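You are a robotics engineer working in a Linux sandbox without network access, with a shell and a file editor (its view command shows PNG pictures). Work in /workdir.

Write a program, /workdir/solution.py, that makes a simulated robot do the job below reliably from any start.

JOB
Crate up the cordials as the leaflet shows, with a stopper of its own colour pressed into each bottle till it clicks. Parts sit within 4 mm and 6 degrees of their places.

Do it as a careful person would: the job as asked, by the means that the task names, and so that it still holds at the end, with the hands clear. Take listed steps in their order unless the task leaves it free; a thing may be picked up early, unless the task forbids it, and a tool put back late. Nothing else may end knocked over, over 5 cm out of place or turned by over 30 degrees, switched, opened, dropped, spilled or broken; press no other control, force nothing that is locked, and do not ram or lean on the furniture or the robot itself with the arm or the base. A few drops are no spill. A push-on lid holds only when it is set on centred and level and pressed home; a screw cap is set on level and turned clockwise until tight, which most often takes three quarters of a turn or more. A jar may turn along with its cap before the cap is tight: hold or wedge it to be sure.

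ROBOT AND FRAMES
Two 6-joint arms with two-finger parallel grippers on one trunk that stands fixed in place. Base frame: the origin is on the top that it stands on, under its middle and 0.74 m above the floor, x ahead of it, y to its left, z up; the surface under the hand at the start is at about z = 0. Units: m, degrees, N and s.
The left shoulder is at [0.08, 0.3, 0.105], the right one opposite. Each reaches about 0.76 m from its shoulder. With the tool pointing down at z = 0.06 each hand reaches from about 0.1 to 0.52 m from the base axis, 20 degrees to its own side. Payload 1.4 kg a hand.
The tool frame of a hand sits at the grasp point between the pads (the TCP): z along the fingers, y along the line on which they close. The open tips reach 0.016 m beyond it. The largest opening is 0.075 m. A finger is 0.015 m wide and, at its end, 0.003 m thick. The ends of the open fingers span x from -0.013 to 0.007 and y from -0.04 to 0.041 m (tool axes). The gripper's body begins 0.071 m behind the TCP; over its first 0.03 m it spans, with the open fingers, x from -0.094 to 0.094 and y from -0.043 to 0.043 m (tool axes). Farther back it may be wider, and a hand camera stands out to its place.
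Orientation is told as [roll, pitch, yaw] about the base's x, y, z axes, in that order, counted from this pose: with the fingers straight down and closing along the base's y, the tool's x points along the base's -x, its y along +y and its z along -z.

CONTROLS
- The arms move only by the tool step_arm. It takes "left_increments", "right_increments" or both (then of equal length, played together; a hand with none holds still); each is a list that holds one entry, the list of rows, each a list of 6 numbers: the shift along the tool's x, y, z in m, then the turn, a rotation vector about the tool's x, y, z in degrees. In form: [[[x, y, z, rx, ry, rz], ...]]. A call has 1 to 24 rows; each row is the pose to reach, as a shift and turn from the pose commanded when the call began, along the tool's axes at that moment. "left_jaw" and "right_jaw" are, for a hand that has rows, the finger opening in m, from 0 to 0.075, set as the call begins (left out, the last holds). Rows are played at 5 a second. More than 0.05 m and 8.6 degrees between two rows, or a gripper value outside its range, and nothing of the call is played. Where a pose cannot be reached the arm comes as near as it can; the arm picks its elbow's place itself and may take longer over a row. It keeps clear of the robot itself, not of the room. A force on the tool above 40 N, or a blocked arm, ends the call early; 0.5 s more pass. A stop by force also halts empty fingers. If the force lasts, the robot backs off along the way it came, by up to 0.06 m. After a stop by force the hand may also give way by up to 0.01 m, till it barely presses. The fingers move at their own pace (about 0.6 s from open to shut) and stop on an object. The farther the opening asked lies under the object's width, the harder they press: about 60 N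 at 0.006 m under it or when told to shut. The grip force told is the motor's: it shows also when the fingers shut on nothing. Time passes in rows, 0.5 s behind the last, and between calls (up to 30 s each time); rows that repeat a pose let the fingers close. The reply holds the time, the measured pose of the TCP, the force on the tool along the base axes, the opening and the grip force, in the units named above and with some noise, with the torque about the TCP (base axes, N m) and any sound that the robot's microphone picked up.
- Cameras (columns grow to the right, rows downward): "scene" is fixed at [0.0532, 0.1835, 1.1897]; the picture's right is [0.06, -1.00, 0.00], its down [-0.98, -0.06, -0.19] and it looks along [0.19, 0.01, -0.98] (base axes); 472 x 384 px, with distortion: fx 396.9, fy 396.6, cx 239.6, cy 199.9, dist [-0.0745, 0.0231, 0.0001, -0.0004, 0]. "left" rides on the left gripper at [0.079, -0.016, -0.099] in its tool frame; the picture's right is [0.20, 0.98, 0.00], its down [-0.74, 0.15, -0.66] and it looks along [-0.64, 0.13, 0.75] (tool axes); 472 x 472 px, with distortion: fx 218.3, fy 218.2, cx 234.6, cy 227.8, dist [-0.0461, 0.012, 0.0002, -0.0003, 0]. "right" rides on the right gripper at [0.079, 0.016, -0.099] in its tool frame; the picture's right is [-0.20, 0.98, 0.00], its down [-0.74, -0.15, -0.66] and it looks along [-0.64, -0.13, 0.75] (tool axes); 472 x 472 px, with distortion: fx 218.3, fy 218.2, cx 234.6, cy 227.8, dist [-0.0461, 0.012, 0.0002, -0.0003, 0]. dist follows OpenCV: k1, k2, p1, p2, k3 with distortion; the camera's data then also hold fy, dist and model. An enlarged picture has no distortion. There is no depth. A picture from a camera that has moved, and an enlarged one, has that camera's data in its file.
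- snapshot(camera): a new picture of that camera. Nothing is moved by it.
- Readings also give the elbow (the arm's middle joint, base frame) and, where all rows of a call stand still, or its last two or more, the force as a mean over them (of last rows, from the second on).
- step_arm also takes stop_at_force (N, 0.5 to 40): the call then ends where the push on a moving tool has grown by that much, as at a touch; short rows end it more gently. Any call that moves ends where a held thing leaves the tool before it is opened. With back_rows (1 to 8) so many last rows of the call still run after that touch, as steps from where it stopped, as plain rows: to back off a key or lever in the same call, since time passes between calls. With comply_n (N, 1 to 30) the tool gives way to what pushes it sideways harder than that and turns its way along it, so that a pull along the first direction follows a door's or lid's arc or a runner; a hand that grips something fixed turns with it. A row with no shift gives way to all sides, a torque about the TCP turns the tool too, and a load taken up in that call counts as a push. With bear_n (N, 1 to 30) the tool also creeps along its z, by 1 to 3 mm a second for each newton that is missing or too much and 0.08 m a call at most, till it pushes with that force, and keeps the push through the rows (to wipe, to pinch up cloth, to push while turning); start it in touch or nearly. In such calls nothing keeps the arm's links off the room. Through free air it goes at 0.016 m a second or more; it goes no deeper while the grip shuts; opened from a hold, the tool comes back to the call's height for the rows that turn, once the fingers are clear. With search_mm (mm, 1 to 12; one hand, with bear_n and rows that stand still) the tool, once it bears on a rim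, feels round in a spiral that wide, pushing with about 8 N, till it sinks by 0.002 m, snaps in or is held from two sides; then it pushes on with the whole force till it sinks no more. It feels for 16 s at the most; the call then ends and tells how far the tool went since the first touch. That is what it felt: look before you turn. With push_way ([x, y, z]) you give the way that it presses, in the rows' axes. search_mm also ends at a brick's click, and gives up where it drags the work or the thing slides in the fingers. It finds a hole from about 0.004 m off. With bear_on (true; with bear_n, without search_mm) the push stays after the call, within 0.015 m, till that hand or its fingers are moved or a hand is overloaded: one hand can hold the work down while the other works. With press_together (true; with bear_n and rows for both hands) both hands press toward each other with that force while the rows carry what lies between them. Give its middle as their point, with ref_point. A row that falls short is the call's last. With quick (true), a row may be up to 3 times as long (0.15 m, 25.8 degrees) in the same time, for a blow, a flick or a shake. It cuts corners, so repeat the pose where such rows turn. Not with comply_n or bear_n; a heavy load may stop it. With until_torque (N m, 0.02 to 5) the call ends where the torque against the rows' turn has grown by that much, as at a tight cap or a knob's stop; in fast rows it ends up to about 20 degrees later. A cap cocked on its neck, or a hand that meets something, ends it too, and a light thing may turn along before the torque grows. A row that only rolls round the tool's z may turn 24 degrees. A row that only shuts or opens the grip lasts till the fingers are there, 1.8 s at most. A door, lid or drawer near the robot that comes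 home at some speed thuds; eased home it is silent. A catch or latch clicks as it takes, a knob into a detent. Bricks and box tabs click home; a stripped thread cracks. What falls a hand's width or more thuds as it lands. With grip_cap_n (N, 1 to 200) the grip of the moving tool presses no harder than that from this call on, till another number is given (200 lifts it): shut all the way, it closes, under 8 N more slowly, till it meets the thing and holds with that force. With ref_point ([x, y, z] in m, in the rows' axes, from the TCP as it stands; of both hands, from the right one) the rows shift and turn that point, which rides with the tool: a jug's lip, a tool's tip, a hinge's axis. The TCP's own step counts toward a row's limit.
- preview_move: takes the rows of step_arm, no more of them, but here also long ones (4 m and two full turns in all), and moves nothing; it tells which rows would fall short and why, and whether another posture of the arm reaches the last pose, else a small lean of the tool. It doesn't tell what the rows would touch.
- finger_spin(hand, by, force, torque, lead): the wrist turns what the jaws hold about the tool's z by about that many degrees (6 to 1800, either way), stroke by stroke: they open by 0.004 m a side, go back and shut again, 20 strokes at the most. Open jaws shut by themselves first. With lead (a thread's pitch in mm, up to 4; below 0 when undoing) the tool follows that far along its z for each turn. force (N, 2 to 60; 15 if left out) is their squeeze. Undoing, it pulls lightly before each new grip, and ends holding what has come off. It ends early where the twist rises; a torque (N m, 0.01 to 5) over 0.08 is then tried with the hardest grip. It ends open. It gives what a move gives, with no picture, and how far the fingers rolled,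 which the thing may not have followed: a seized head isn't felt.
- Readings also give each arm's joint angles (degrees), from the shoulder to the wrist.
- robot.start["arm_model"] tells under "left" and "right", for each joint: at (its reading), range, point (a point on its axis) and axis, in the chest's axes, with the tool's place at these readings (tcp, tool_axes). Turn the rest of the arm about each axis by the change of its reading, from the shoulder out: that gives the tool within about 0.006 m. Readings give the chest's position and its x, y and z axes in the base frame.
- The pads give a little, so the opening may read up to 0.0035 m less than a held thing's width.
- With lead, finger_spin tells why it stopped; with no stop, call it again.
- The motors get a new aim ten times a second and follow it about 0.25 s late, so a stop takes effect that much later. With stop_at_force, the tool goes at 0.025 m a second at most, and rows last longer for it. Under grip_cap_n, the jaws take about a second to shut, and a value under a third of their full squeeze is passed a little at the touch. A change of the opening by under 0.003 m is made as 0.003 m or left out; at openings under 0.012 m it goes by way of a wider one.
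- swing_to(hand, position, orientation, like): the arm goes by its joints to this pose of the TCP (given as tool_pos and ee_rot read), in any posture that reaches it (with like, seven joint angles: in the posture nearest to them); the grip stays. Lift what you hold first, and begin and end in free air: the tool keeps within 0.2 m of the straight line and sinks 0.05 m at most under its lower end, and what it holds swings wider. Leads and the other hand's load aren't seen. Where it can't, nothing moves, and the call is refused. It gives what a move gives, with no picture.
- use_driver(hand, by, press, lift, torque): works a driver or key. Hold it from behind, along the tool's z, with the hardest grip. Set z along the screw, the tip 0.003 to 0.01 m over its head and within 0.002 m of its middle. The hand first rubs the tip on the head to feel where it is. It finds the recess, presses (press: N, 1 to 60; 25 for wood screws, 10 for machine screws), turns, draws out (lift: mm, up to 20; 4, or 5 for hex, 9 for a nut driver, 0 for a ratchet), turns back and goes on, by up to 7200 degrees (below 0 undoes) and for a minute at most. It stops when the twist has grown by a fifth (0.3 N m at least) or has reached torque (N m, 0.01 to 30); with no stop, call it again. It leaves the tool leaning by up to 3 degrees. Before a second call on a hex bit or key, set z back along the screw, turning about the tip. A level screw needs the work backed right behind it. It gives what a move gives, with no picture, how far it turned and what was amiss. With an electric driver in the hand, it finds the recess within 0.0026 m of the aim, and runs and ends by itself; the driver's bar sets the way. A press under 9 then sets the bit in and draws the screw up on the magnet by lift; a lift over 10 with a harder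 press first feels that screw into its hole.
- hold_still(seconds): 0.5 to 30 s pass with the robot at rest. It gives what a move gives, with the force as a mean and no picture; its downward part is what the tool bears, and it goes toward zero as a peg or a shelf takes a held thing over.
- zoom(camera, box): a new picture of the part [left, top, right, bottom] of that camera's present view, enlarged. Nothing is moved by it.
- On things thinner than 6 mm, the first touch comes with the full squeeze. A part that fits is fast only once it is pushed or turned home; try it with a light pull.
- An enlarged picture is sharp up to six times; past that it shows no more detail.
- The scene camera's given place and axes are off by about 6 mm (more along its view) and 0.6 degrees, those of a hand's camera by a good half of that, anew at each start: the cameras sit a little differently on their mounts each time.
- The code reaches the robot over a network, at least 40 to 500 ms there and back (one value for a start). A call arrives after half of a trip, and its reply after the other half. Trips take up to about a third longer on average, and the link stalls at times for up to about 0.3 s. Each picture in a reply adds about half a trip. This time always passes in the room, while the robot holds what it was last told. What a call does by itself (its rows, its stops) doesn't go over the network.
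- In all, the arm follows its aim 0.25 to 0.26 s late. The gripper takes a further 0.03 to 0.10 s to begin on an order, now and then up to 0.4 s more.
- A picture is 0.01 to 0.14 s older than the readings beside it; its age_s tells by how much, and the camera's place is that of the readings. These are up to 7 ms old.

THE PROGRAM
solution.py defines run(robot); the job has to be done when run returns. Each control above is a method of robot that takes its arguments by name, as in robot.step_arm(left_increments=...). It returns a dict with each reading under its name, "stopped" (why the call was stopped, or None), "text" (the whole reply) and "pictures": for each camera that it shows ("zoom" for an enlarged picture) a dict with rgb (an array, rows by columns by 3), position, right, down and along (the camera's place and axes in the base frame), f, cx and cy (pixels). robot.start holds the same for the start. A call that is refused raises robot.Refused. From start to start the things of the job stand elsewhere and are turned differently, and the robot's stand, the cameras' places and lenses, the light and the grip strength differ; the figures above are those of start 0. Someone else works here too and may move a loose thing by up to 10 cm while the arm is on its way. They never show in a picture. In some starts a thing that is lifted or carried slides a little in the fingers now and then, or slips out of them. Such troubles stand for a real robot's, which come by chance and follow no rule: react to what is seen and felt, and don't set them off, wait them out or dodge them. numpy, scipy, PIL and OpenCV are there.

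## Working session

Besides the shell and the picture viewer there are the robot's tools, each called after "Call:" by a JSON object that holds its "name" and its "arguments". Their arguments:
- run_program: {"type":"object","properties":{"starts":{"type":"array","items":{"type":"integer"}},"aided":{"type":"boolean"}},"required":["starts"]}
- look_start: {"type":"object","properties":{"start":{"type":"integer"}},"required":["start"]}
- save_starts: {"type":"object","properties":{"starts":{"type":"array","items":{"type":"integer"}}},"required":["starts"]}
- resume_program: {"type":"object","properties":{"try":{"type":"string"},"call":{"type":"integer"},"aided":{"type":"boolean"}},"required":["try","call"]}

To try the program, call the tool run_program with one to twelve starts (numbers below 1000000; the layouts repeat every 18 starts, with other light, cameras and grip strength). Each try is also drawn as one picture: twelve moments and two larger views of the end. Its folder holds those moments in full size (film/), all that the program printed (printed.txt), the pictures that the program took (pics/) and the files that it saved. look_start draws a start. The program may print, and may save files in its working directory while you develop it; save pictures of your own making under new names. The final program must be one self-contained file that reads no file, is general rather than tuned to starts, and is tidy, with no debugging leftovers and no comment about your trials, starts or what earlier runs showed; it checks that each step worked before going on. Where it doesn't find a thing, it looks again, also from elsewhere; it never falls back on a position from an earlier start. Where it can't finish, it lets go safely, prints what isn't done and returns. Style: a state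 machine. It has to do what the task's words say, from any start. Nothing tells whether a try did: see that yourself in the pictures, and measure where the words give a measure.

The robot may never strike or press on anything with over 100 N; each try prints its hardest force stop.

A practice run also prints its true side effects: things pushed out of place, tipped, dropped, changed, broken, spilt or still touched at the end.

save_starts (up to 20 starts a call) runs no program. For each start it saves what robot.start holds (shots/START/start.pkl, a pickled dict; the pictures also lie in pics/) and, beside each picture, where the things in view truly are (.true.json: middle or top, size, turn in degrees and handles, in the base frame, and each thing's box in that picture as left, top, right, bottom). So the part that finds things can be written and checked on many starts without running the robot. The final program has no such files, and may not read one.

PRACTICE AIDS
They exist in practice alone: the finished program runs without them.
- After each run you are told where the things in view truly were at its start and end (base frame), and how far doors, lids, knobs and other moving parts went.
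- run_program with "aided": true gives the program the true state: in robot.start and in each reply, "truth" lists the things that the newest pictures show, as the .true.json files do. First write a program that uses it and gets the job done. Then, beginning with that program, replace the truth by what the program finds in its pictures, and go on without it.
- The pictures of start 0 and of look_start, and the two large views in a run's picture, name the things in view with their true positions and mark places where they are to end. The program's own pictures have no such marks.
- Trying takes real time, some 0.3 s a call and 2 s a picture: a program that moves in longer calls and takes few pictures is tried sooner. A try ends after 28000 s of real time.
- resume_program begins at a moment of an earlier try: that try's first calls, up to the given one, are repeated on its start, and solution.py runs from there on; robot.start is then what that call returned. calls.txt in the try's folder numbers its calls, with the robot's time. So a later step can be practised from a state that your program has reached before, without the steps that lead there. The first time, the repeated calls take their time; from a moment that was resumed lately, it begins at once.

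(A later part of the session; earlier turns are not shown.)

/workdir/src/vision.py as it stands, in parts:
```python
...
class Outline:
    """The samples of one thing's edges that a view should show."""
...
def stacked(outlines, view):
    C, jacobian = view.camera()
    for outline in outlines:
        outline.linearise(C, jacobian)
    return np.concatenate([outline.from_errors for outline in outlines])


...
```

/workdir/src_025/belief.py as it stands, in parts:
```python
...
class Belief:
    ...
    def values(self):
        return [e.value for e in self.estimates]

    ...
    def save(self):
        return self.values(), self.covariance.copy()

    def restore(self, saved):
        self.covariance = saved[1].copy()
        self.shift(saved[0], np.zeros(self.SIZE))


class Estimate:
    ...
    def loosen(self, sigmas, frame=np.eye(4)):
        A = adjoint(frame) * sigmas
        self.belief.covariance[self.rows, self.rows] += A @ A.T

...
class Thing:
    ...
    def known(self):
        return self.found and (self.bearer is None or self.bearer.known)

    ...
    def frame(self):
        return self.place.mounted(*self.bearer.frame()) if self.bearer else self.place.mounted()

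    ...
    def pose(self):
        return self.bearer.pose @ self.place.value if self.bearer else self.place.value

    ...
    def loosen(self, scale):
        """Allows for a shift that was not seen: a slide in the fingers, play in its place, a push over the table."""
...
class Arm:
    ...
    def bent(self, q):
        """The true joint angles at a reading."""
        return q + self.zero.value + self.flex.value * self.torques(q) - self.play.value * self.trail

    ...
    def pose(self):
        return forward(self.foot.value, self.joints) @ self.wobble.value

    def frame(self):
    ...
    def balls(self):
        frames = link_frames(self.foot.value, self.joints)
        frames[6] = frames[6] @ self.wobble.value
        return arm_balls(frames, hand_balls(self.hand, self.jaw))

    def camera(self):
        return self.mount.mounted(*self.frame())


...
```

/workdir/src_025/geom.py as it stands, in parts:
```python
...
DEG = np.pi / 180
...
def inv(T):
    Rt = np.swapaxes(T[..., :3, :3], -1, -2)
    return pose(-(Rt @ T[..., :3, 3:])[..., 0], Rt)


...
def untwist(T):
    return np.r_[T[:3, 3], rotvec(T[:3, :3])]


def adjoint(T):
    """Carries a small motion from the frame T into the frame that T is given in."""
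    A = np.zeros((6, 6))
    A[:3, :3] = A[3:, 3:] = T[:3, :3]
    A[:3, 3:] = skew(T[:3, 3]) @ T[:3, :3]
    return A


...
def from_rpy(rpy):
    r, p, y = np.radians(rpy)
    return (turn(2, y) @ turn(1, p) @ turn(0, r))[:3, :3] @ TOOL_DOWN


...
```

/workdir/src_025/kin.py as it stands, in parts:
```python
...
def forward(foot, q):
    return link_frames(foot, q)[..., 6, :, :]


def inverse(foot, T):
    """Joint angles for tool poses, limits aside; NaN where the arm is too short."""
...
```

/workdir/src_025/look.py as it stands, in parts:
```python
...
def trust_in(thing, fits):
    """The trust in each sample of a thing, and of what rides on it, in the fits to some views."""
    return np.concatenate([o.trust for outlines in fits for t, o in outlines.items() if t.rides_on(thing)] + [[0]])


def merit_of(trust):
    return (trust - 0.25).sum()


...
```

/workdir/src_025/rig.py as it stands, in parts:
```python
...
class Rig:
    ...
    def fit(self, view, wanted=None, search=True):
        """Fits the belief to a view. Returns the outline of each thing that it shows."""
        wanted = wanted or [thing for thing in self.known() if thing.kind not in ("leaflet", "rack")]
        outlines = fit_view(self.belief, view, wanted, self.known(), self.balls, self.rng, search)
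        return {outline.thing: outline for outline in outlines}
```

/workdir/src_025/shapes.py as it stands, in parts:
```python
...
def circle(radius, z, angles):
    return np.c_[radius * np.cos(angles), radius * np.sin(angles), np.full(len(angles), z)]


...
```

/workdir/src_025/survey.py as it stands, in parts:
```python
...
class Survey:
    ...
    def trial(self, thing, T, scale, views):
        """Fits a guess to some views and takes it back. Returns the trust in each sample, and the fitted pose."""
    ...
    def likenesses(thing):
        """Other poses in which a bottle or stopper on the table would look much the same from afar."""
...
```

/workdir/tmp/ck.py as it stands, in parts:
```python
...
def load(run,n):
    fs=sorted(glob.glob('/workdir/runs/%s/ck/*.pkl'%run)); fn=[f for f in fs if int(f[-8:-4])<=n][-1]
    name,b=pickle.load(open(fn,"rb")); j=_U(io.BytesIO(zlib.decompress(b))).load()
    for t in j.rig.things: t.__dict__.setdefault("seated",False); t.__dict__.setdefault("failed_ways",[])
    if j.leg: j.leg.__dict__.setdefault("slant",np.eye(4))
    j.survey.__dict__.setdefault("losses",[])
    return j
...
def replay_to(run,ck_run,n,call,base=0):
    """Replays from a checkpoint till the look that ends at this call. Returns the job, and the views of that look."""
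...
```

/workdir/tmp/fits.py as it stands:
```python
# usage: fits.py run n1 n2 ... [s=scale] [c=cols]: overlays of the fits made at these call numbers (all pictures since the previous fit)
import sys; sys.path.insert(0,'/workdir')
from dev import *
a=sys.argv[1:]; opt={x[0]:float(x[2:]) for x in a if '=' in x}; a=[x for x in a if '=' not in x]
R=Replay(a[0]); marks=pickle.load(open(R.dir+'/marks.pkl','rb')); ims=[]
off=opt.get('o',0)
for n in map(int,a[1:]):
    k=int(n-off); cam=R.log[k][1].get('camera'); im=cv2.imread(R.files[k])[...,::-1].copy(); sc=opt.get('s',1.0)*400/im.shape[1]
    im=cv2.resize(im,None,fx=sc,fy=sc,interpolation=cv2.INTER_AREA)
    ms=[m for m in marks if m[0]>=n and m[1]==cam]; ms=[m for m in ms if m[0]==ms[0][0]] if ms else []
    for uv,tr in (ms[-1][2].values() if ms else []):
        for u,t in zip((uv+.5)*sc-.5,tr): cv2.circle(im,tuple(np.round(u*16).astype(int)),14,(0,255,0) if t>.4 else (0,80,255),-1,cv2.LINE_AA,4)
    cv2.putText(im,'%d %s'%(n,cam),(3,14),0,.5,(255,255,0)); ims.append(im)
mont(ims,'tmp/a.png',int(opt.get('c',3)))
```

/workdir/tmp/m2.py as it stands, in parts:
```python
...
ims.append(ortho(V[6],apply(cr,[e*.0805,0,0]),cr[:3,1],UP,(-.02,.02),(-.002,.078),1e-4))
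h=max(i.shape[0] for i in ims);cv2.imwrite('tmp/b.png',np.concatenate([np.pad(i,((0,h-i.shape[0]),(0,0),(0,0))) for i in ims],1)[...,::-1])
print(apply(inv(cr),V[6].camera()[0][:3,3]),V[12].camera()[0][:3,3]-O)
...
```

```bash
cd /workdir; cat src/belief.py; cat src/rig.py
```

```text
from shapes import *

# ---------------------------------------------------------------- what is believed
# One Kalman filter holds the errors of the arms and cameras and the poses of all things.


class Belief:
    """The joint covariance of all estimates."""
    SIZE = 210

    def __init__(self):
        self.covariance, self.estimates = np.zeros((self.SIZE, self.SIZE)), []

    def values(self):
        return [e.value for e in self.estimates]

    def shift(self, values, change):
        """Sets every estimate to its entry in values plus its part of the change."""
        for e, value in zip(self.estimates, values):
            e.value = value + change[e.rows] if value.ndim == 1 else value @ twist(change[e.rows])

    def save(self):
        return self.values(), self.covariance.copy()

    def restore(self, saved):
        self.covariance = saved[1].copy()
        self.shift(saved[0], np.zeros(self.SIZE))


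class Estimate:
    """Six numbers of the filter: a vector, or a pose whose error is counted in its own frame."""

    def __init__(self, belief, value, sigmas):
        self.belief, self.rows = belief, slice(6 * len(belief.estimates), 6 * len(belief.estimates) + 6)
        belief.estimates.append(self)
        self.reset(value, sigmas)

    def fade(self, kept):
        self.belief.covariance[self.rows] *= kept
        self.belief.covariance[:, self.rows] *= kept

    def loosen(self, sigmas, frame=np.eye(4)):
        A = adjoint(frame) * sigmas
        self.belief.covariance[self.rows, self.rows] += A @ A.T

    def reset(self, value, sigmas, frame=np.eye(4)):
        self.value = np.array(value, float)
        self.fade(0)
        self.loosen(sigmas, frame)

    def mounted(self, T=np.eye(4), jacobian=None):
        """This pose on top of another, and how it moves (in the base frame) with the filter's errors."""
        T = T @ self.value
        jacobian = np.zeros((6, Belief.SIZE)) if jacobian is None else jacobian.copy()
        jacobian[:, self.rows] += adjoint(T)
        return T, jacobian


class Thing:
    """A thing of the job. Its pose is counted from what bears it: the table (None), another thing or an arm."""

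    def __init__(self, belief, kind, shape, flavour=None):
        self.kind, self.shape, self.flavour = kind, shape, flavour
        self.name = f"{flavour} {kind}" if flavour else kind
        self.place, self.bearer = Estimate(belief, np.eye(4), 0), None
        self.found, self.seated, self.failed_ways = False, False, []

    @property
    def known(self):
        return self.found and (self.bearer is None or self.bearer.known)

    @property
    def root(self):
        return self.bearer.root if isinstance(self.bearer, Thing) else self

    def rides_on(self, other):
        return self is other or isinstance(self.bearer, Thing) and self.bearer.rides_on(other)

    def frame(self):
        return self.place.mounted(*self.bearer.frame()) if self.bearer else self.place.mounted()

    @property
    def pose(self):
        return self.bearer.pose @ self.place.value if self.bearer else self.place.value

    @property
    def middle(self):
        return apply(self.pose, UP * self.shape.height / 2)

    def gap(self, balls):
        return (self.shape.distance(apply(inv(self.pose), balls[:, :3])) - balls[:, 3]).min()

    def put(self, T, sigmas, bearer=None, about=None):
        """Takes a new pose; the sigmas are counted in the frame `about`, else level, where the thing rests."""
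        about = pose(apply(T, UP * self.shape.height / 2 * (T[2, 2] < 0.9))) if about is None else about
        self.place.reset(inv(bearer.pose) @ T if bearer else T, sigmas, inv(T) @ about)
        self.bearer, self.found = bearer, True

    def seat(self, height):
        """From now on the thing is taken to stand upright at this height on what bears it."""
        x, y, _ = apply(self.place.value, UP * self.shape.height / 2)
        self.put(self.bearer.pose @ flat_pose(x, y, yaw_of(self.place.value), height), 0, self.bearer)
        self.seated = True
        self.loosen(0.7)

    def loosen(self, scale):
        """Allows for a shift that was not seen: a slide in the fingers, play in its place, a push over the table."""
        frame = self.pose
        if isinstance(self.bearer, Arm):
            frame, sigmas = self.bearer.pose, spread([0.004, 0.0003, 0.004], np.radians([0.7, 6, 0.7]))
        elif self.seated:
            sigmas = spread([0.0015, 0.0015, 0], np.radians([0, 0, 1]))
        elif self.bearer:
            sigmas = spread([0.0015, 0.0015, 0.003], np.radians([2, 2, 1]))
        elif frame[2, 2] > 0.9:
            sigmas = spread([0.008, 0.008, 0], np.radians([0, 0, 4]))
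        else:
            frame, sigmas = pose(self.middle), spread([0.008, 0.008, 0.0005], np.radians([3, 3, 15]))
        self.place.loosen(sigmas * scale, inv(self.pose) @ frame)


class Arm:
    """Where an arm truly is, given what its motors read.

    The errors are the place of its foot, the zeros of its joints, their flex under load and their play, a small
    wobble that changes with the posture, and the mount of its camera.
    """
    FLEX = np.radians([0, 0.03, 0.19, 0.25, 0.9, 0])
    PLAY = np.radians([0.13, 0.02, 0.01, 0.02, 0.05, 0.08])
    WOBBLE = spread(0.0004, 0.08 * DEG)
    known = True

    def __init__(self, belief, hand, start):
        self.hand, self.nominal_foot = hand, flat_pose(0.06, 0.3 * SIDE[hand])
        tool = pose(start[hand + "_tool_pos"], from_rpy(start[hand + "_ee_rot"]))
        self.nominal_mount = inv(tool) @ camera_pose(start["pictures"][hand])
        self.foot = Estimate(belief, self.nominal_foot, np.array([0.006, 0.006, 0.003, 0.012, 0.012, 0.002]))
        self.zero = Estimate(belief, np.zeros(6), np.radians([1.5, 1.5, 2, 2.5, 3, 2.5]))
        self.flex = Estimate(belief, self.FLEX, self.FLEX * 0.5)
        self.play = Estimate(belief, self.PLAY, self.PLAY * 0.4)
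        self.wobble = Estimate(belief, np.eye(4), self.WOBBLE)
        self.mount = Estimate(belief, self.nominal_mount, spread(0.0035, 0.35 * DEG))
        self.reading, self.trail = inverse(self.nominal_foot, tool), np.zeros(6)
        self.jaw, self.load, self.push = start[hand + "_grip_width"], None, 0.0

    def take_reading(self, q):
        change = q - self.reading
        self.trail = np.clip(self.trail + change / self.PLAY, -1, 1)
        kept = np.exp(-np.abs(change).max() / 0.3)
        self.wobble.value = twist(untwist(self.wobble.value) * kept)
        self.wobble.fade(kept)
        self.wobble.loosen(self.WOBBLE * np.sqrt(1 - kept ** 2))
        self.reading = q

    def load_torques(self, frames):
        """Torques from the weight of what is held, and from pushing it straight down on to something."""
        if self.load is None:
            return np.zeros(6)
        middle = apply(frames[6] @ self.load.place.value, UP * self.load.shape.height * 0.4)
        pads = apply(frames[6], (PAD_MIDDLE, 0, 0.009 * (self.load.kind == "stopper")))
        weight = joint_torques(frames, middle, -9.81 * self.load.shape.mass * UP)
        return weight + joint_torques(frames, pads, self.push * UP)

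    def torques(self, q):
        frames = link_frames(self.nominal_foot, q + self.zero.value)
        return weight_torques(frames) + self.load_torques(frames)

    def bent(self, q):
        """The true joint angles at a reading."""
        return q + self.zero.value + self.flex.value * self.torques(q) - self.play.value * self.trail

    def unbent(self, joints):
        """The reading at which the true joint angles are these."""
        q = joints - self.zero.value
        return q + joints - self.bent(q)

    @property
    def joints(self):
        return self.bent(self.reading)

    @property
    def pose(self):
        return forward(self.foot.value, self.joints) @ self.wobble.value

    def frame(self):
        foot, jacobian = self.foot.mounted()
        frames = link_frames(foot, self.joints)
        twists = joint_twists(frames)
        jacobian[:, self.zero.rows] = twists
        jacobian[:, self.flex.rows] = twists * self.torques(self.reading)
        jacobian[:, self.play.rows] = -twists * self.trail
        return self.wobble.mounted(frames[6], jacobian)

    def balls(self):
        frames = link_frames(self.foot.value, self.joints)
        frames[6] = frames[6] @ self.wobble.value
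        return arm_balls(frames, hand_balls(self.hand, self.jaw))

    def camera(self):
        return self.mount.mounted(*self.frame())


def camera_pose(picture):
    return pose(picture["position"], orthonormal(np.array([picture[k] for k in ("right", "down", "along")]).T))
from space import *

# ---------------------------------------------------------------- driving the arms


class Trouble(Exception):
    """A step did not work as meant."""


class Drive(Arm):
    """Moves an arm. A joint trails its aim by its friction, so the aim runs that far ahead of where it should be."""
    FRICTION = np.radians([0.14, 0.18, 0.26, 0.15, 0.24, 0.22])
    FRICTION_PER_TORQUE = np.radians([0, 0.05, 0.05, 0.24, 0.24, 0.24])
    STIFFNESS = np.array([80, 80, 80, 10, 10, 10.0])

    def __init__(self, rig, hand):
        super().__init__(rig.belief, hand, rig.robot.start)
        self.rig, self.aim, self.way, self.bias = rig, self.reading.copy(), np.zeros(6), np.zeros(6)
        self.held_width = 0.0

    def read(self, reply):
        T = pose(reply[self.hand + "_tool_pos"], from_rpy(reply[self.hand + "_ee_rot"]))
        q = inverse(self.nominal_foot, T)
        if np.isnan(q).any():
            q = np.radians((np.delete(reply[self.hand + "_joint angles"], 2) - READING_ZERO) * READING_SIGN[self.hand])
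        self.take_reading(q)
        self.jaw = reply[self.hand + "_grip_width"]

    @property
    def lost_load(self):
        return self.load is not None and self.jaw < 0.45 * self.held_width

    def sag(self, q):
        """How far the aim must lie off a reading to bear the load and to push."""
        return -self.load_torques(link_frames(self.nominal_foot, q + self.zero.value)) / self.STIFFNESS

    def aim_for(self, q):
        friction = self.FRICTION + self.FRICTION_PER_TORQUE * np.abs(self.torques(q))
        return np.clip(q + self.sag(q) + self.bias + self.way * friction, LOWEST, HIGHEST)

    def send(self, aims, jaw=None):
        """Plays one row for each aim."""
        while len(aims):
            poses = inv(forward(self.nominal_foot, self.aim)) @ forward(self.nominal_foot, np.array(aims[:24]))
            rows = [untwist(T) for T in poses]
            count = next((k for k, row in enumerate(rows) if norm(row[3:]) > 2.4), len(rows))
            rows = [[float(v) for v in np.r_[row[:3], row[3:] / DEG]] for row in rows[:count]]
            grip = {} if jaw is None else {self.hand + "_jaw": float(jaw)}
            for aim in aims[:count]:
                rest = aims[count - 1] - aim
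                self.trail = np.where(np.abs(rest) > 1.5 * DEG, np.sign(rest), self.trail)
            reply = self.rig.call("step_arm", **{self.hand + "_increments": [rows]}, **grip)
            self.aim, aims, jaw = aims[count - 1], aims[count:], None
            if reply["stopped"] or "out of reach" in reply["text"]:
                for arm in self.rig.arms.values():
                    if arm is self or f"{arm.hand} hand" in str(reply["stopped"]):
                        arm.regain()
                raise Trouble(f"the {self.hand} arm was stopped")
            if self.lost_load:
                raise Trouble(f"the {self.load.name} has slipped out")

    def regain(self):
        """Makes the aim known again after a stop, by sending the arm to where it is."""
        self.aim, self.way, self.bias, self.push = self.reading, np.zeros(6), np.zeros(6), 0.0
        aim = np.clip(self.reading + self.sag(self.reading) * (not self.lost_load), LOWEST, HIGHEST)
        T, like = forward(self.nominal_foot, aim), aim / DEG * READING_SIGN[self.hand] + READING_ZERO
        self.rig.call("swing_to", hand=self.hand, position=[float(v) for v in T[:3, 3]], orientation=to_rpy(T[:3, :3]),
                      like=[float(v) for v in np.insert(like, 2, 0)])
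        self.aim = aim

    def follow(self, path, stride=0.035, jaw=None, learn=0.5, push=None):
        """Goes along a path of true postures, gently at both ends, while the downward push changes to a new value."""
        push = self.push if push is None else push
        lengths = np.r_[0, np.cumsum(np.maximum(travel(np.diff(path, axis=0)), 1e-9))]
        count = int(np.ceil(max(lengths[-1] / stride + 0.5, abs(push - self.push) / 3)))
        shares = np.convolve(np.ones(count), [0.25, 0.5, 0.25]) if count > 1 else np.array([0.7, 0.3])
        marks = np.unique(np.r_[np.cumsum(shares) / shares.sum() * lengths[-1], lengths[1:-1]])
        postures = np.array([np.interp(marks, lengths, joint) for joint in np.transpose(path)]).T
        aims, last = [], self.reading
        for joints, self.push in zip(postures, np.interp(marks, lengths[[0, -1]], [self.push, push])):
            q = self.unbent(joints)
            moves = np.abs(q - last) > 0.04 * DEG
            self.way, last = np.where(moves, np.sign(q - last), self.way), np.where(moves, q, last)
            aims.append(self.aim_for(q))
        aims, self.push = self.within_row_limits(aims), push
        self.send(aims + aims[-1:], jaw)
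        self.bias = self.bias + learn * np.clip(q - self.reading, -0.7 * DEG, 0.7 * DEG)

    def pulse(self, T, peak):
        """Pushes down ever harder at a pose and eases off again, all in one call."""
        joints, ramp, aims = self.posture_for(T), np.linspace(self.push, peak, 12), []
        if np.isnan(joints).any():
            joints = self.joints
        for self.push in np.r_[ramp[1:], peak, ramp[::-1]]:
            aims.append(self.aim_for(self.unbent(joints)))
        self.send(self.within_row_limits(aims))

    def within_row_limits(self, aims):
        rows, last = [], self.aim
        for aim in aims:
            step = untwist(inv(forward(self.nominal_foot, last)) @ forward(self.nominal_foot, aim))
            rows += list(np.linspace(last, aim, int(max(norm(step[:3]) / 0.045, norm(step[3:]) / (7.5 * DEG))) + 2)[1:])
            last = aim
        return rows

    def posture_for(self, T):
        return inverse(self.foot.value, T @ inv(self.wobble.value))

    def glide(self, T, stride=0.012, **options):
        """Takes the tool along a straight line to a pose."""
        start = self.pose
        step = untwist(inv(start) @ T)
        shares = np.linspace(0, 1, int(norm(step[:3]) / 0.02) + 2)
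        path = self.posture_for(start @ np.array([twist(step * share) for share in shares]))
        if np.isnan(path).any():
            raise Trouble(f"the {self.hand} arm is too short")
        self.follow(path, stride, **options)

    def miss(self, T, points):
        """How far points that ride on the tool are from where they would be with the tool at T."""
        return apply(self.pose, points) - apply(T, points)

    def distance_to(self, T):
        return norm((self.pose - T)[:3, 3])

    def settle(self, T, points=np.zeros((1, 3)), tolerance=0.0008):
        """Corrects the aim till these points on the tool are about where they should be. Height counts for less."""
        for leeway in (1, 1, 1, 1.3, 1.7, 2.2, 3):
            if norm(self.miss(T, points) * [1, 1, 0.4]).max() < tolerance * leeway:
                break
            self.glide(T)

    def grip(self, jaw):
        self.send([self.aim] * 5, jaw)

    def let_go(self, jaw):
        """Opens the fingers, once what they hold bears its own weight."""
        if self.load and not self.lost_load:
            self.glide(self.pose, learn=0, push=9.81 * self.load.shape.mass)
        self.load, self.push = None, 0.0
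        self.grip(jaw)

    def on_tool(self, jaw=0.0):
        """Balls of the hand, as open as it is or is to be, and of what it holds."""
        balls = hand_balls(self.hand, max(jaw, self.jaw))
        return np.r_[balls, moved_balls(self.load.place.value, self.load.shape.balls)] if self.load else balls


class Rig:
    """The robot: both arms, the cameras, and the things that they have found."""
    FAR_X = 0.78

    def __init__(self, robot):
        self.robot, self.belief, self.rng = robot, Belief(), np.random.default_rng(0)
        self.arms = {hand: Drive(self, hand) for hand in HANDS}
        self.lenses = {name: View(robot.start["pictures"][name], None) for name in CAMERAS}
        self.scene = Estimate(self.belief, camera_pose(robot.start["pictures"]["scene"]),
                              np.array([0.006, 0.006, 0.01, 0.011, 0.011, 0.011]))
        for name, lens in self.lenses.items():
            lens.rgb, lens.camera = None, self.arms[name].camera if name in HANDS else self.scene.mounted
        self.things, self.heard, self.woods = [], "", {}

    def call(self, name, **arguments):
        """Calls a control of the robot, and takes in its readings and what it has heard."""
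        try:
            reply = getattr(self.robot, name)(**arguments)
        except self.robot.Refused as refusal:
            raise Trouble(f"{name} was refused: {refusal}") from refusal
        if "left_tool_pos" in reply:
            for arm in self.arms.values():
                arm.read(reply)
        self.heard += str(reply.get("heard") or "")
        return reply

    def stand_balls(self):
        shift = np.mean([(arm.foot.value - arm.nominal_foot)[:, 3] for arm in self.arms.values()], 0)
        feet = [moved_balls(arm.foot.value, FOOT_BALLS) for arm in self.arms.values()]
        return np.concatenate([POLE_BALLS + shift] + feet)

    def balls(self):
        """The whole robot as it may hide things, with room for the corners of the links."""
        arms = np.array([arm.balls() for arm in self.arms.values()])
        arms[:, FIXED_COUNT + 1:LINK_COUNT, 3] += 0.015
        return np.r_[arms.reshape(-1, 4), self.stand_balls()]

    def fixed_balls(self, arm):
        """The parts of the robot that are in an arm's way wherever the other arm is."""
        return np.r_[self.stand_balls(), self.other(arm).balls()[:len(LINK_BALLS[0])]]

    def other(self, arm):
        return self.arms[OTHER[arm.hand]]

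    def known(self):
        return [thing for thing in self.things if thing.known]

    def picture(self, name, middle=None, half=None):
        """A view from a camera: whole, or enlarged about a pixel."""
        lens = self.lenses[name]
        if middle is None:
            picture = self.call("snapshot", camera=name)["pictures"][name]
        else:
            half = np.clip(half, lens.size[0] / 12, lens.size[0] / 2) * lens.size / lens.size[0]
            middle = np.clip(middle, half, lens.size - half)
            frame = [int(round(v)) for v in np.r_[middle - half, middle + half]]
            picture = self.call("zoom", camera=name, box=frame)["pictures"]["zoom"]
        if name in HANDS:
            arm = self.arms[name]
            q = inverse(arm.nominal_foot, camera_pose(picture) @ inv(arm.nominal_mount))
            arm.take_reading(np.where(np.isnan(q), arm.reading, q))
        return View(picture, lens.camera)

    def picture_of(self, name, points):
        """A view from a camera, enlarged to just hold these points."""
        lens = self.lenses[name]
        uv = np.clip(lens.pixels(points), 0, lens.size)
        least = lens.size[0] / 2 * lens.focal[0] / norm(points.mean(0) - lens.camera()[0][:3, 3]) / 4000
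        half = max(((uv.max(0) - uv.min(0)) * lens.size[0] / lens.size).max() / 2 + 4, least)
        if half > lens.size[0] * 0.42:
            return self.picture(name)
        return self.picture(name, (uv.max(0) + uv.min(0)) / 2, half)

    def fit(self, view, wanted=None, search=True):
        """Fits the belief to a view. Returns the outline of each thing that it shows."""
        wanted = wanted or [thing for thing in self.known() if thing.kind not in ("leaflet", "rack")]
        outlines = fit_view(self.belief, view, wanted, self.known(), self.balls, self.rng, search)
        return {outline.thing: outline for outline in outlines}
```

```bash
cd /workdir; ./py tmp/fits.py 025_start84 770 776 777 779 782 783 s=1.0 c=3; cat > tmp/t50.py <<'E'
from ck import *
j,views=replay_to('025_start84','025_start84',770,779)
t=j.leg.thing; rig=j.rig
print(len(views), t.middle)
for v in views:
    C,Jc=v.camera(); T,Jt=t.frame()
    A=adjoint(inv(pose(t.middle)))@(Jt-Jc); P=A@rig.belief.covariance@A.T
    print('rel sd',np.sqrt(np.diag(P))*1e3, 'cam',C[:3,3], 'f',v.focal, v.size)
    o=Outline(v,t,rig.known(),rig.balls()); stacked([o],v); im=v.rgb.copy()
    for u in o.uv: cv2.circle(im,tuple(np.round(u).astype(int)),1,(0,255,0),-1)
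    cv2.imwrite('tmp/b.png',im[...,::-1])
for a in rig.arms.values(): print(a.hand,'zero',a.zero.value/DEG,'foot',untwist(inv(a.nominal_foot)@a.foot.value)*1e3,'mount',untwist(inv(a.nominal_mount)@a.mount.value)*1e3, a.flex.value/DEG)
E
./py tmp/t50.py
```

```text
1 [0.201 0.232 0.014]
rel sd [ 0.719  0.926  0.512  1.812  1.747 43.077] cam [0.152 0.115 0.102] f [592.5 592.5] [472 472]
left zero [ 1.508  1.013 -0.183 -2.303  0.181 -1.388] foot [ -9.133   8.111   1.711   2.789 -28.067   0.174] mount [-0.673 -1.091 -3.351 -3.427 -2.731 -6.184] [0.    0.044 0.067 0.26  0.508 0.   ]
right zero [ 2.252  0.356 -1.02  -7.017 -2.587  0.308] foot [-19.168  10.496   0.208   9.451  -7.339   0.3  ] mount [-3.989  1.969  5.01  -5.518 -7.418 13.81 ] [0.    0.008 0.103 0.022 0.902 0.   ]
```

View /workdir/tmp/a.png

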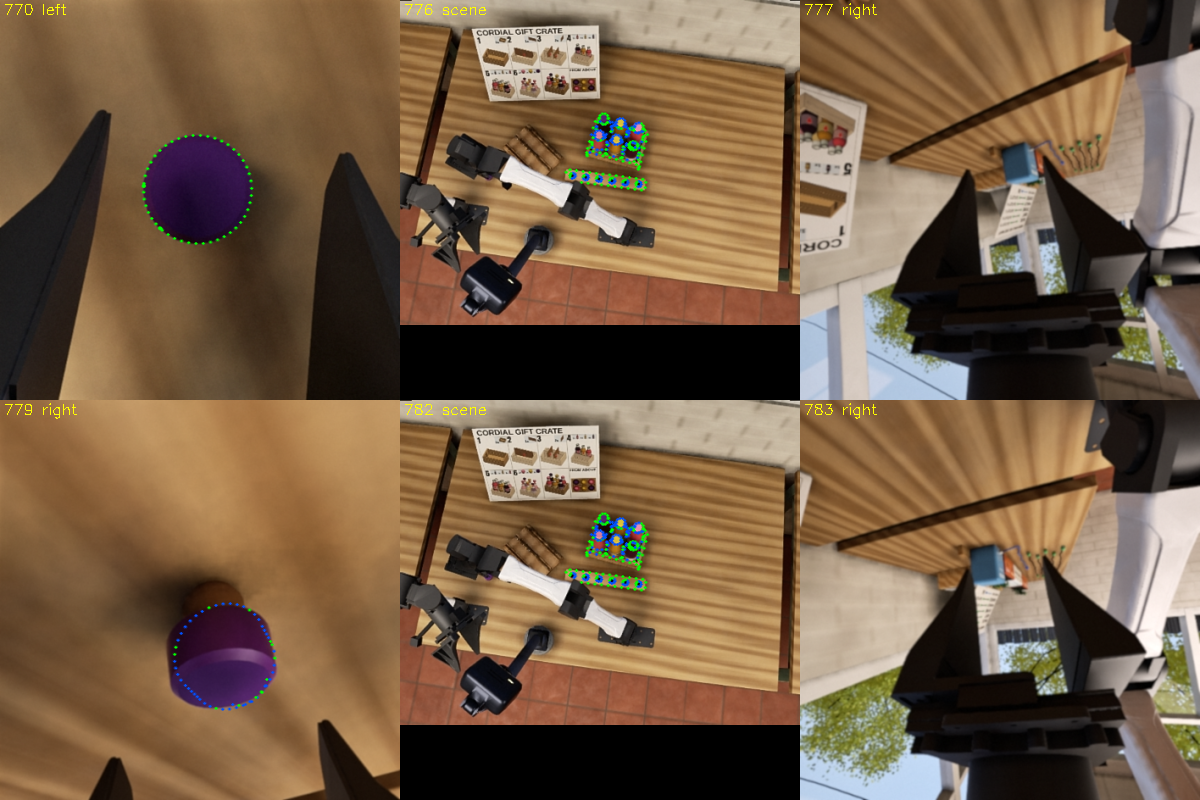

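View /workdir/tmp/b.png

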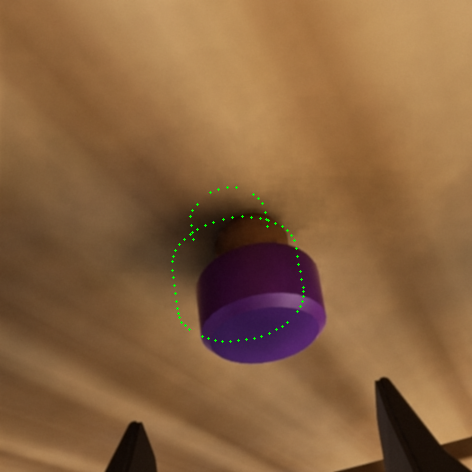

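```bash
cd /workdir; cat > tmp/t51.py <<'E'
from ck import *
j,views=replay_to('025_start84','025_start84',770,779)
t=j.leg.thing; rig=j.rig; s=j.survey
t.loosen(0.15); saved=rig.belief.save()
fits=[rig.fit(v) for v in views]; print('base',trust_in(t,fits).mean(),merit_of(trust_in(t,fits)))
for sc in (0.5,1,1,1,1,1.5,2,2,3):
    tr,T=s.trial(t,t.pose,sc,views); print(sc,round(tr.mean(),2),round(merit_of(tr),1),(T[:3,3]-t.pose[:3,3])*1e3)
r=[s.trial(t,T,0.3,views) for T in s.likenesses(t)]
print(np.round(sorted([merit_of(x[0]) for x in r])[::-1],1))
# with the arm's own doubt widened
for k in (3,6,10):
  for rep in range(3):
    sv=rig.belief.save(); a=j.leg.arm
    a.wobble.loosen(a.WOBBLE*k); tr,T=s.trial(t,t.pose,1,views); print('wobble',k,round(tr.mean(),2),round(merit_of(tr),1),(T[:3,3]-t.pose[:3,3])*1e3)
    rig.belief.restore(sv)
E
./py tmp/t51.py; grep -n "zero" runs/025_start*/log.txt | cut -c1-150
```

```text
base 0.11944426792069675 -9.400012709709836
0.5 0.16 -6.4 [0. 0. 0.]
1 0.21 -2.5 [0. 0. 0.]
1 0.21 -2.5 [0. 0. 0.]
1 0.21 -2.8 [0. 0. 0.]
1 0.21 -2.5 [0. 0. 0.]
1.5 0.21 -2.5 [0. 0. 0.]
2 0.3 3.6 [-0.064 15.135  0.002]
2 0.21 -2.7 [0. 0. 0.]
3 0.22 -1.9 [0. 0. 0.]
[  3.2  -1.5  -6.7  -7.   -7.   -7.4  -8.1  -9.   -9.1  -9.8 -10.  -10.1 -10.2 -10.4 -10.7 -10.9 -11.  -11.1 -11.4 -13.4 -13.6 -13.9 -14.1 -14.3 -14.5 -17.6]
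wobble 3 0.21 -2.6 [0. 0. 0.]
wobble 3 0.21 -2.7 [0. 0. 0.]
wobble 3 0.21 -2.7 [0. 0. 0.]
wobble 6 0.31 4.5 [-0.941  8.574  0.004]
wobble 6 0.31 4.4 [-0.944  8.57   0.004]
wobble 6 0.31 4.5 [-0.942  8.574  0.004]
wobble 10 0.63 26.8 [-1.463  5.573  0.002]
wobble 10 0.63 26.8 [-1.462  5.574  0.002]
wobble 10 0.63 26.8 [-1.463  5.575  0.002]
runs/025_start84/log.txt:72:  63  115s    zero [ 1.2  0.7 -0.5 -2.2  0.2 -1.4] mount [-0.2 -0.7 -3.1 -0.1 -0.3 -0.2] sd [0.8 0.6 0.7]
runs/025_start84/log.txt:73:  63  115s    zero [ 1.8 -0.3 -0.  -8.9 -2.6 -0.5] mount [-5.4  3.2  2.6 -0.5  0.2  0.4] sd [0.8 0.4 0.5]
runs/025_start85/log.txt:61:  58  125s    zero [ 0.3  0.5 -1.2 -0.4 -1.3 -0.1] mount [ 2.7  2.1 -0.6 -0.1 -0.  -0.1] sd [0.8 0.4 0.7]
runs/025_start85/log.txt:62:  58  125s    zero [-0.9 -0.1  0.9  2.6  1.8  3.1] mount [-1.1  1.4 -6.2 -0.2 -0.  -0.1] sd [0.8 0.4 0.5]
runs/025_start86/log.txt:67:  62  117s    zero [ 0.4 -0.   0.1  3.6  1.7  3.8] mount [2.1 1.7 4.8 0.1 0.2 0.1] sd [0.8 0.4 0.7]
runs/025_start86/log.txt:68:  62  117s    zero [ 1.4  0.7 -0.7 -4.4 -1.4 -2.7] mount [ 3.3 -0.2 -0.6 -0.3  0.  -0. ] sd [0.8 0.4 0.7]
runs/025_start87/log.txt:77:  61  133s    zero [ 0.2  0.2 -0.   3.   0.8 -0.7] mount [-1.3 -3.  -7.7 -0.   0.2  0.3] sd [0.8 0.5 0.7]
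runs/025_start87/log.txt:78:  61  133s    zero [ 1.1  0.3 -1.4 -4.4 -1.6 -2.1] mount [ 1.6 -0.3  4.2 -0.4  0.1  0.1] sd [0.8 0.5 0.8]
runs/025_start88/log.txt:66:  60  113s    zero [-0.1 -0.   0.   0.2 -0.2  1.8] mount [-2.  -0.2  0.1  0.4  0.2  0.2] sd [0.8 0.5 1.2]
runs/025_start88/log.txt:67:  60  113s    zero [-0.8  0.4  0.1  0.9  1.4  1.4] mount [ 0.8 -2.7 -2.8 -0.3  0.1  0. ] sd [0.8 0.4 0.7]
runs/025_start89/log.txt:71:  64  130s    zero [-1.   0.5 -3.1 -3.  -0.3 -2.2] mount [ 2.9 -0.1 -3.5 -0.1  0.1  0.1] sd [0.8 0.4 0.7]
runs/025_start89/log.txt:72:  64  130s    zero [-1.3  0.   1.2 -0.   0.2  2.3] mount [-0.6  0.2 -4.7 -0.5 -0.1 -0.2] sd [0.8 0.4 0.6]
runs/025_start90/log.txt:65:  62  116s    zero [ 0.1  0.4 -0.9  1.1  0.9  1.9] mount [ 2.8  1.1 -1.4  0.1  0.3  0.1] sd [0.8 0.5 0.7]
runs/025_start90/log.txt:66:  62  116s    zero [-0.1  0.9 -2.   1.8 -0.3  1.7] mount [-0.7  3.3 -6.3  0.1  0.   0. ] sd [0.8 0.5 0.7]
runs/025_start91/log.txt:73:  66  128s    zero [-1.   0.6  0.4  2.   1.8 -0.4] mount [-3.4  2.3 -0.1 -0.  -0.2 -0.2] sd [0.8 0.4 0.7]
runs/025_start91/log.txt:74:  66  128s    zero [-0.8  0.4 -0.2  2.1  1.9 -0.5] mount [ 0.8 -1.5 -3.8 -0.1  0.1  0.1] sd [0.8 0.4 0.8]
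runs/025_start92/log.txt:70:  66  124s    zero [ 0.3  0.6 -1.7  1.   0.8  3.7] mount [-1.2 -1.3 -2.8  0.1  0.3  0.2] sd [0.8 0.4 0.8]
runs/025_start92/log.txt:71:  66  124s    zero [ 0.6  0.4 -1.8  0.1 -0.6 -0.5] mount [-1.2  0.2  3.   0.3 -0.2 -0.1] sd [0.8 0.5 0.8]
runs/025_start93/log.txt:63:  59  151s    zero [-1.   0.1 -1.5 -0.   4.   1.4] mount [ 3.  -0.9  1.4 -0.3 -0.2 -0.3] sd [0.8 0.8 1.1]
runs/025_start93/log.txt:64:  59  151s    zero [ 0.1  0.6 -0.2  1.3 -1.7 -1.2] mount [-0.8 -0.8  1.4 -0.3 -0.1 -0. ] sd [0.8 0.4 0.8]
runs/025_start94/log.txt:74:  66  122s    zero [ 1.2  0.2  1.1  3.7 -0.4 -1.8] mount [-4.   0.2  1.5 -0.2  0.1  0.1] sd [0.8 0.4 0.8]
runs/025_start94/log.txt:75:  66  122s    zero [ 1.   0.3 -0.1 -6.4  0.8 -1.9] mount [ 3.1 -0.7 -2.9  0.3 -0.3 -0.2] sd [0.8 0.5 0.9]
runs/025_start95/log.txt:67:  62  143s    zero [ 0.8 -0.6  0.   0.8 -0.6  2.5] mount [-2.1  1.9  1.8 -0.3  0.1  0.1] sd [0.8 0.4 0.6]
runs/025_start95/log.txt:68:  62  143s    zero [ 0.1  0.5 -0.6  4.2  1.2 -0.2] mount [ 0.2 -0.3 -4.4 -0.   0.1  0. ] sd [0.8 0.3 0.6]
```

```bash
cd /workdir; cat tmp/t42.py; ./py tmp/t42.py 025
```

```text
from ck import *
import sys
np.set_printoptions(precision=1,suppress=True,linewidth=220)
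for d in sorted(glob.glob('/workdir/runs/%s_*'%sys.argv[1])):
    run=os.path.basename(d); ns=[int(f[-8:-4]) for f in sorted(glob.glob(d+'/ck/*.pkl'))]; out=[]
    for n in (ns[1],ns[-1]):
        j=load(run,n); out.append(' '.join(str(np.round(untwist(inv(a.nominal_foot)@a.foot.value)*np.repeat([1e3,1/DEG],3),1)) for a in j.rig.arms.values()))
    sc=untwist(inv(camera_pose(pickle.load(open(d+'/rec.pkl','rb'))[0][2]['pictures']['scene']))@j.rig.scene.value)*np.repeat([1e3,1/DEG],3)
    print(run[-2:],out[0],'\n  ',out[1],'zero',*[a.zero.value/DEG for a in j.rig.arms.values()],'scene',sc)
84 [-1.1  6.7  1.1 -0.1 -1.7  0. ] [-20.4  11.4   4.8   0.6   0.2   0. ] 
   [-9.   7.4  0.4  0.1 -1.6  0. ] [-18.9   9.7  -0.1   0.6  -0.4   0. ] zero [ 1.6  1.  -0.1 -2.3  0.1 -1.8] [ 2.4  0.2 -1.1 -6.9 -2.5  0.5] scene [ 0.7 -5.8 -2.6 -0.3 -0.2 -1.6]
85 [-4.7 -1.8 -3.4 -0.1 -1.2 -0. ] [ 7.5  0.4 -5.  -0.1 -1.3 -0. ] 
   [-8.4  5.7 -0.7 -0.1 -1.2  0. ] [12.8  6.4 -4.4 -0.1 -1.3 -0. ] zero [ 1.1  0.5  0.2 -0.9 -1.3 -0.2] [0.  0.1 0.7 2.5 1.7 3.4] scene [  3.2   5.6 -11.2   0.1  -0.6  -0.6]
86 [13.9 -2.7 -1.3 -0.3 -0.5  0. ] [-8.7 -8.9  1.9 -0.2 -0.4 -0. ] 
   [16.1  3.8 -2.6 -0.4 -0.4  0. ] [-8.   0.1  0.8 -0.2 -0.2 -0. ] zero [ 0.2  0.4 -0.7  3.9  1.7  3.3] [ 1.3  0.2 -0.5 -4.6 -1.5 -2.7] scene [-0.3 -7.6  5.9 -0.6 -0.2 -0.9]
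87 [ 5.8  4.5 -4.1 -0.1 -0.5 -0. ] [-22.6   4.7   1.9   0.1  -0.3   0. ] 
   [ 4.5  0.3 -2.9  0.1 -0.7 -0. ] [-23.    1.2   2.4   0.1  -0.3   0. ] zero [ 0.3  0.2 -0.4  2.9  0.7 -1. ] [ 0.9  0.1 -0.6 -4.2 -1.5 -0.6] scene [ 20.6   3.6 -26.3  -0.   -0.8  -0. ]
88 [-5.7  3.7 -1.4 -0.4 -1.3 -0. ] [-1.5  1.4  0.1 -0.1 -1.4 -0. ] 
   [-4.9  5.  -0.9  0.  -1.1  0. ] [-1.2  0.7 -1.4 -0.1 -1.4 -0. ] zero [ 0.   0.2 -0.6  0.4 -0.3  1.9] [-0.6  0.6  0.2  1.4  1.3  1.1] scene [ 1.  11.3  3.6  0.6 -0.   0.2]
89 [-8.1  0.7 -2.7 -0.2 -0.8 -0. ] [ 1.8  5.4 -0.3  0.3 -1.1 -0. ] 
   [-7.9  1.7 -3.  -0.1 -0.9 -0. ] [ 4.2  4.1 -2.1  0.  -1.1 -0. ] zero [-0.8  0.4 -2.4 -2.8 -0.3 -2. ] [-1.1  0.3 -0.   0.9  0.4  3.3] scene [-2.5  6.8 -9.3  0.1  0.1  0.7]
90 [ 8.2 -1.3 -1.9 -0.1 -1.1  0. ] [ 9.5 -5.3  0.4  0.3 -1.3 -0. ] 
   [ 9.6 -1.9 -0.8 -0.2 -1.2 -0. ] [11.7 -2.7 -1.4  0.3 -1.3 -0. ] zero [-0.2  0.3  0.4  0.7  1.   3.4] [ 0.   0.6 -0.6  1.6 -0.4  1.6] scene [ 8.8 -9.7 -2.7  0.1 -0.4  0.1]
91 [15.  -6.1 -1.5 -0.  -1.4  0. ] [ 9.6 -8.8 -1.6  0.1 -1.  -0. ] 
   [16.5 -7.5 -4.1 -0.2 -1.3 -0. ] [ 8.4 -8.6 -2.8  0.1 -1.  -0. ] zero [-1.3  0.6  0.1  2.8  1.7 -1. ] [-0.9  0.4  0.1  2.5  1.8 -0. ] scene [-3.   0.5 12.8 -0.3  0.8  0.8]
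92 [ 7.1  5.2 -3.7 -0.1 -0.7  0. ] [10.8  2.2 -2.7  0.2 -0.7  0. ] 
   [12.1  8.  -2.2 -0.1 -0.7  0. ] [13.1  5.6 -3.5 -0.1 -0.7  0. ] zero [-0.1  0.4 -1.   0.5  0.8  3.5] [ 0.4  0.2 -0.9 -0.  -0.6 -1.1] scene [-7.1 -9.   2.4 -0.1  0.6 -0.4]
93 [  4.7 -11.2  -0.9  -0.2  -0.6  -0. ] [17.3 -3.7  0.9  0.3 -0.9 -0. ] 
   [  9.  -13.   -0.7  -0.2  -0.5  -0. ] [14.6 -6.3 -0.2  0.2 -1.  -0. ] zero [-1.8  0.3 -1.  -0.3  4.2  0.8] [-0.5  0.6  0.2  1.4 -1.8 -1. ] scene [-0.  -9.4  0.5 -0.   0.2  0.8]
94 [11.9 -6.3 -0.4 -0.1 -1.2  0. ] [-19.3  -8.8   1.3  -0.5  -1.   -0. ] 
   [  9.1 -12.1  -3.6  -0.4  -1.3   0. ] [-14.5 -13.5   2.2  -0.5  -1.2   0. ] zero [ 1.9  1.  -0.3  4.5 -0.3 -1.8] [ 1.6  0.4  0.7 -5.9  0.8 -1.2] scene [ 16.3  -3.9 -13.8   0.3  -0.8  -1.1]
95 [ 3.5  7.7 -1.8  0.1 -0.7  0. ] [20.5  3.7 -2.2 -0.2 -0.6  0. ] 
   [ 0.8  7.1 -3.9 -0.1 -0.8  0. ] [15.3  4.3 -5.  -0.  -0.5  0. ] zero [ 0.4  0.1 -0.5  1.6 -0.5  1.9] [-0.1  0.6 -0.9  4.8  1.  -0. ] scene [  0.7   4.5 -11.3  -0.6   0.2  -0.2]
```

```bash
cd /workdir; sed -n 1,75p runs/025_start84/log.txt | cut -c1-150 | grep -v "THING\|FOUND"
```

```text
   0    0s PREPARE
   4   14s SEARCH
  15   23s   fit scene 
  18   37s   fit left 0.84 0.45 0.28 0.35 0.43 0.38 0.44 0.49 0.55 0.54 0.50
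  20   42s   fit left 0.61 0.51 0.65 0.66 0.69 0.41 0.32 0.34 0.73 0.51 0.43 0.40 0.37 0.71 0.62
  22   46s   fit left 0.50 0.52 0.35 0.41 0.46 0.31 0.32 0.39 0.29 0.52 0.55 0.45 0.44 0.61 0.61 0.55
  25   54s   fit left 0.70 0.44 0.56 0.76 0.53 0.34 0.30 0.39 0.42 0.52 0.41 0.65 0.39 0.11 0.38 0.86
  25   54s   NEG apple stopper left seen 0.30 match -0.53 n7 s0.11 err[18.2  9.2 -0.4] tilt 0.0/0
  26   54s   fit scene 0.39 0.63 0.73
  28   59s   fit left 0.69 0.47 0.73 0.42 0.40 0.41 0.34 0.58 0.57 0.55 0.47 0.56 0.36 0.76
  30   65s   fit left 0.77 0.39 0.84 0.55 0.35 0.33 0.32 0.40 0.52 0.53 0.67 0.35 0.51 0.67 0.52
  32   71s   fit left 0.64 0.54 0.59 0.59 0.62 0.36 0.38 0.43 0.36 0.56 0.67 0.55 0.49 0.62
  35   79s   fit right 0.71 0.40 0.28 0.24 0.37 0.37 0.42 0.40 0.63 0.55 0.54 0.45
  37   84s   fit right 0.67 0.48 0.36 0.29 0.33 0.19 0.43 0.43 0.36 0.42 0.45
  39   89s   fit right 0.72 0.45 0.45 0.64 0.47 0.37 0.32 0.54 0.32
  41   92s   fit right 0.66 0.39 0.43 0.41 0.39 0.42 0.38 0.54 0.45 0.40 0.53
  44  100s   fit right 0.62 0.49 0.52 0.52 0.42 0.40 0.37 0.47
  47  107s   fit right 0.54 0.51 0.51 0.46 0.39 0.33 0.65 0.29
  50  115s   fit right 0.83 0.30 0.42 0.28 0.44 0.47 0.49 0.46 0.46 0.64
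  52  115s   fit left 0.76 0.83 0.45 0.80
  52  115s   fit scene 0.87 0.88 0.46 0.52
  52  115s   BETTER plum stopper [ 0.8  0.1  0.1  0.5 -1.9 -1.4] err[16.9 10.3  0.3] tilt 65.6/64
  52  115s   fit left 0.75 0.82 0.41 0.80
  52  115s   fit scene 0.88 0.88 0.55 0.52
  55  115s   fit left 0.84 0.59 0.78 0.56 0.59
  55  115s   fit right 0.42
  55  115s   fit scene 0.39 0.74 0.56 0.76
  57  115s   fit right 0.08 0.64
  57  115s   fit scene 0.38 0.48 0.62
  58  115s   fit right 0.81 0.61
  60  115s   fit left 0.85 0.48 0.55
  60  115s   fit scene 0.94 0.66 0.51
  63  115s   fit left 0.61 0.68 0.54 0.57
  63  115s   fit right 0.54 0.72 0.62
  63  115s   fit scene 0.64 0.56 0.56
  63  115s CHOOSE
  63  115s    zero [ 1.2  0.7 -0.5 -2.2  0.2 -1.4] mount [-0.2 -0.7 -3.1 -0.1 -0.3 -0.2] sd [0.8 0.6 0.7]
  63  115s    zero [ 1.8 -0.3 -0.  -8.9 -2.6 -0.5] mount [-5.4  3.2  2.6 -0.5  0.2  0.4] sd [0.8 0.4 0.5]
  63  115s APPROACH crate [ 391.8 -210.5   36.8] right lean 0 [ 91.5 -28.   74. ] price 0.1 to [ 391.8 -210.5   -0.2]
  64  156s    go right [ -2.   6. -14. -13.   1.   6.] miss [-8.2 -0.7  0.4]
```

```bash
cd /workdir; cat > tmp/t52.py <<'E'
from ck import *
import sys
np.set_printoptions(precision=2,suppress=True,linewidth=220)
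rows=[]
for d in sorted(glob.glob('/workdir/runs/02[125]_*')):
    run=os.path.basename(d); ns=[int(f[-8:-4]) for f in sorted(glob.glob(d+'/ck/*.pkl'))]
    try: j=load(run,ns[-1])
    except Exception as e: print(run,'skip',repr(e)[:60]); continue
    log=pickle.load(open(d+'/rec.pkl','rb')); st=log[0][2]
    # gauge: crate's true place at the end
    tr=[l[2]['truth'] for l in log if isinstance(l[2],dict) and 'truth' in l[2] and l[2].get('pictures')]
    cs=[x for t in tr[-40:] for x in (t['things'] if isinstance(t,dict) else t) if 'crate' in x['name']]
    g=(j.crate.middle-np.array(cs[-1]['centre']))*[1,1,0]
    for a in j.rig.arms.values():
        T0=pose(st[a.hand+'_tool_pos'],from_rpy(st[a.hand+'_ee_rot'])); q=inverse(a.nominal_foot,T0); a.load=None; a.trail*=0
        e=(forward(a.foot.value,a.bent(q))-T0)[:3,3]-g
        f=untwist(inv(a.nominal_foot)@a.foot.value); f[:3]-=g
        rows.append(np.r_[e*1e3,f*np.repeat([1e3,1/DEG],3),a.zero.value/DEG,a.flex.value[1:5]/DEG])
        print(run[-2:],a.hand[0],'tcp',(e*1e3).round(0),'foot',rows[-1][3:9].round(1),'zero',rows[-1][9:15].round(1),'flex',rows[-1][15:]) if run[:3]=='025' else 0
R=np.array(rows); print('mean',R.mean(0)); print('sd',R.std(0)); pickle.dump(R,open('tmp/cal.pkl','wb'))
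X=np.c_[R[:,9:15],np.ones(len(R))]
for k in range(3,6):
    c=np.linalg.lstsq(X,R[:,k],rcond=None)[0]; print('foot',k-3,c,'res',(R[:,k]-X@c).std())
E
./py tmp/t52.py
```

```text
Traceback (most recent call last):
  File "/workdir/tmp/t52.py", line 13, in <module>
    g=(j.crate.middle-np.array(cs[-1]['centre']))*[1,1,0]
                               ~~^^^^
IndexError: list index out of range
```

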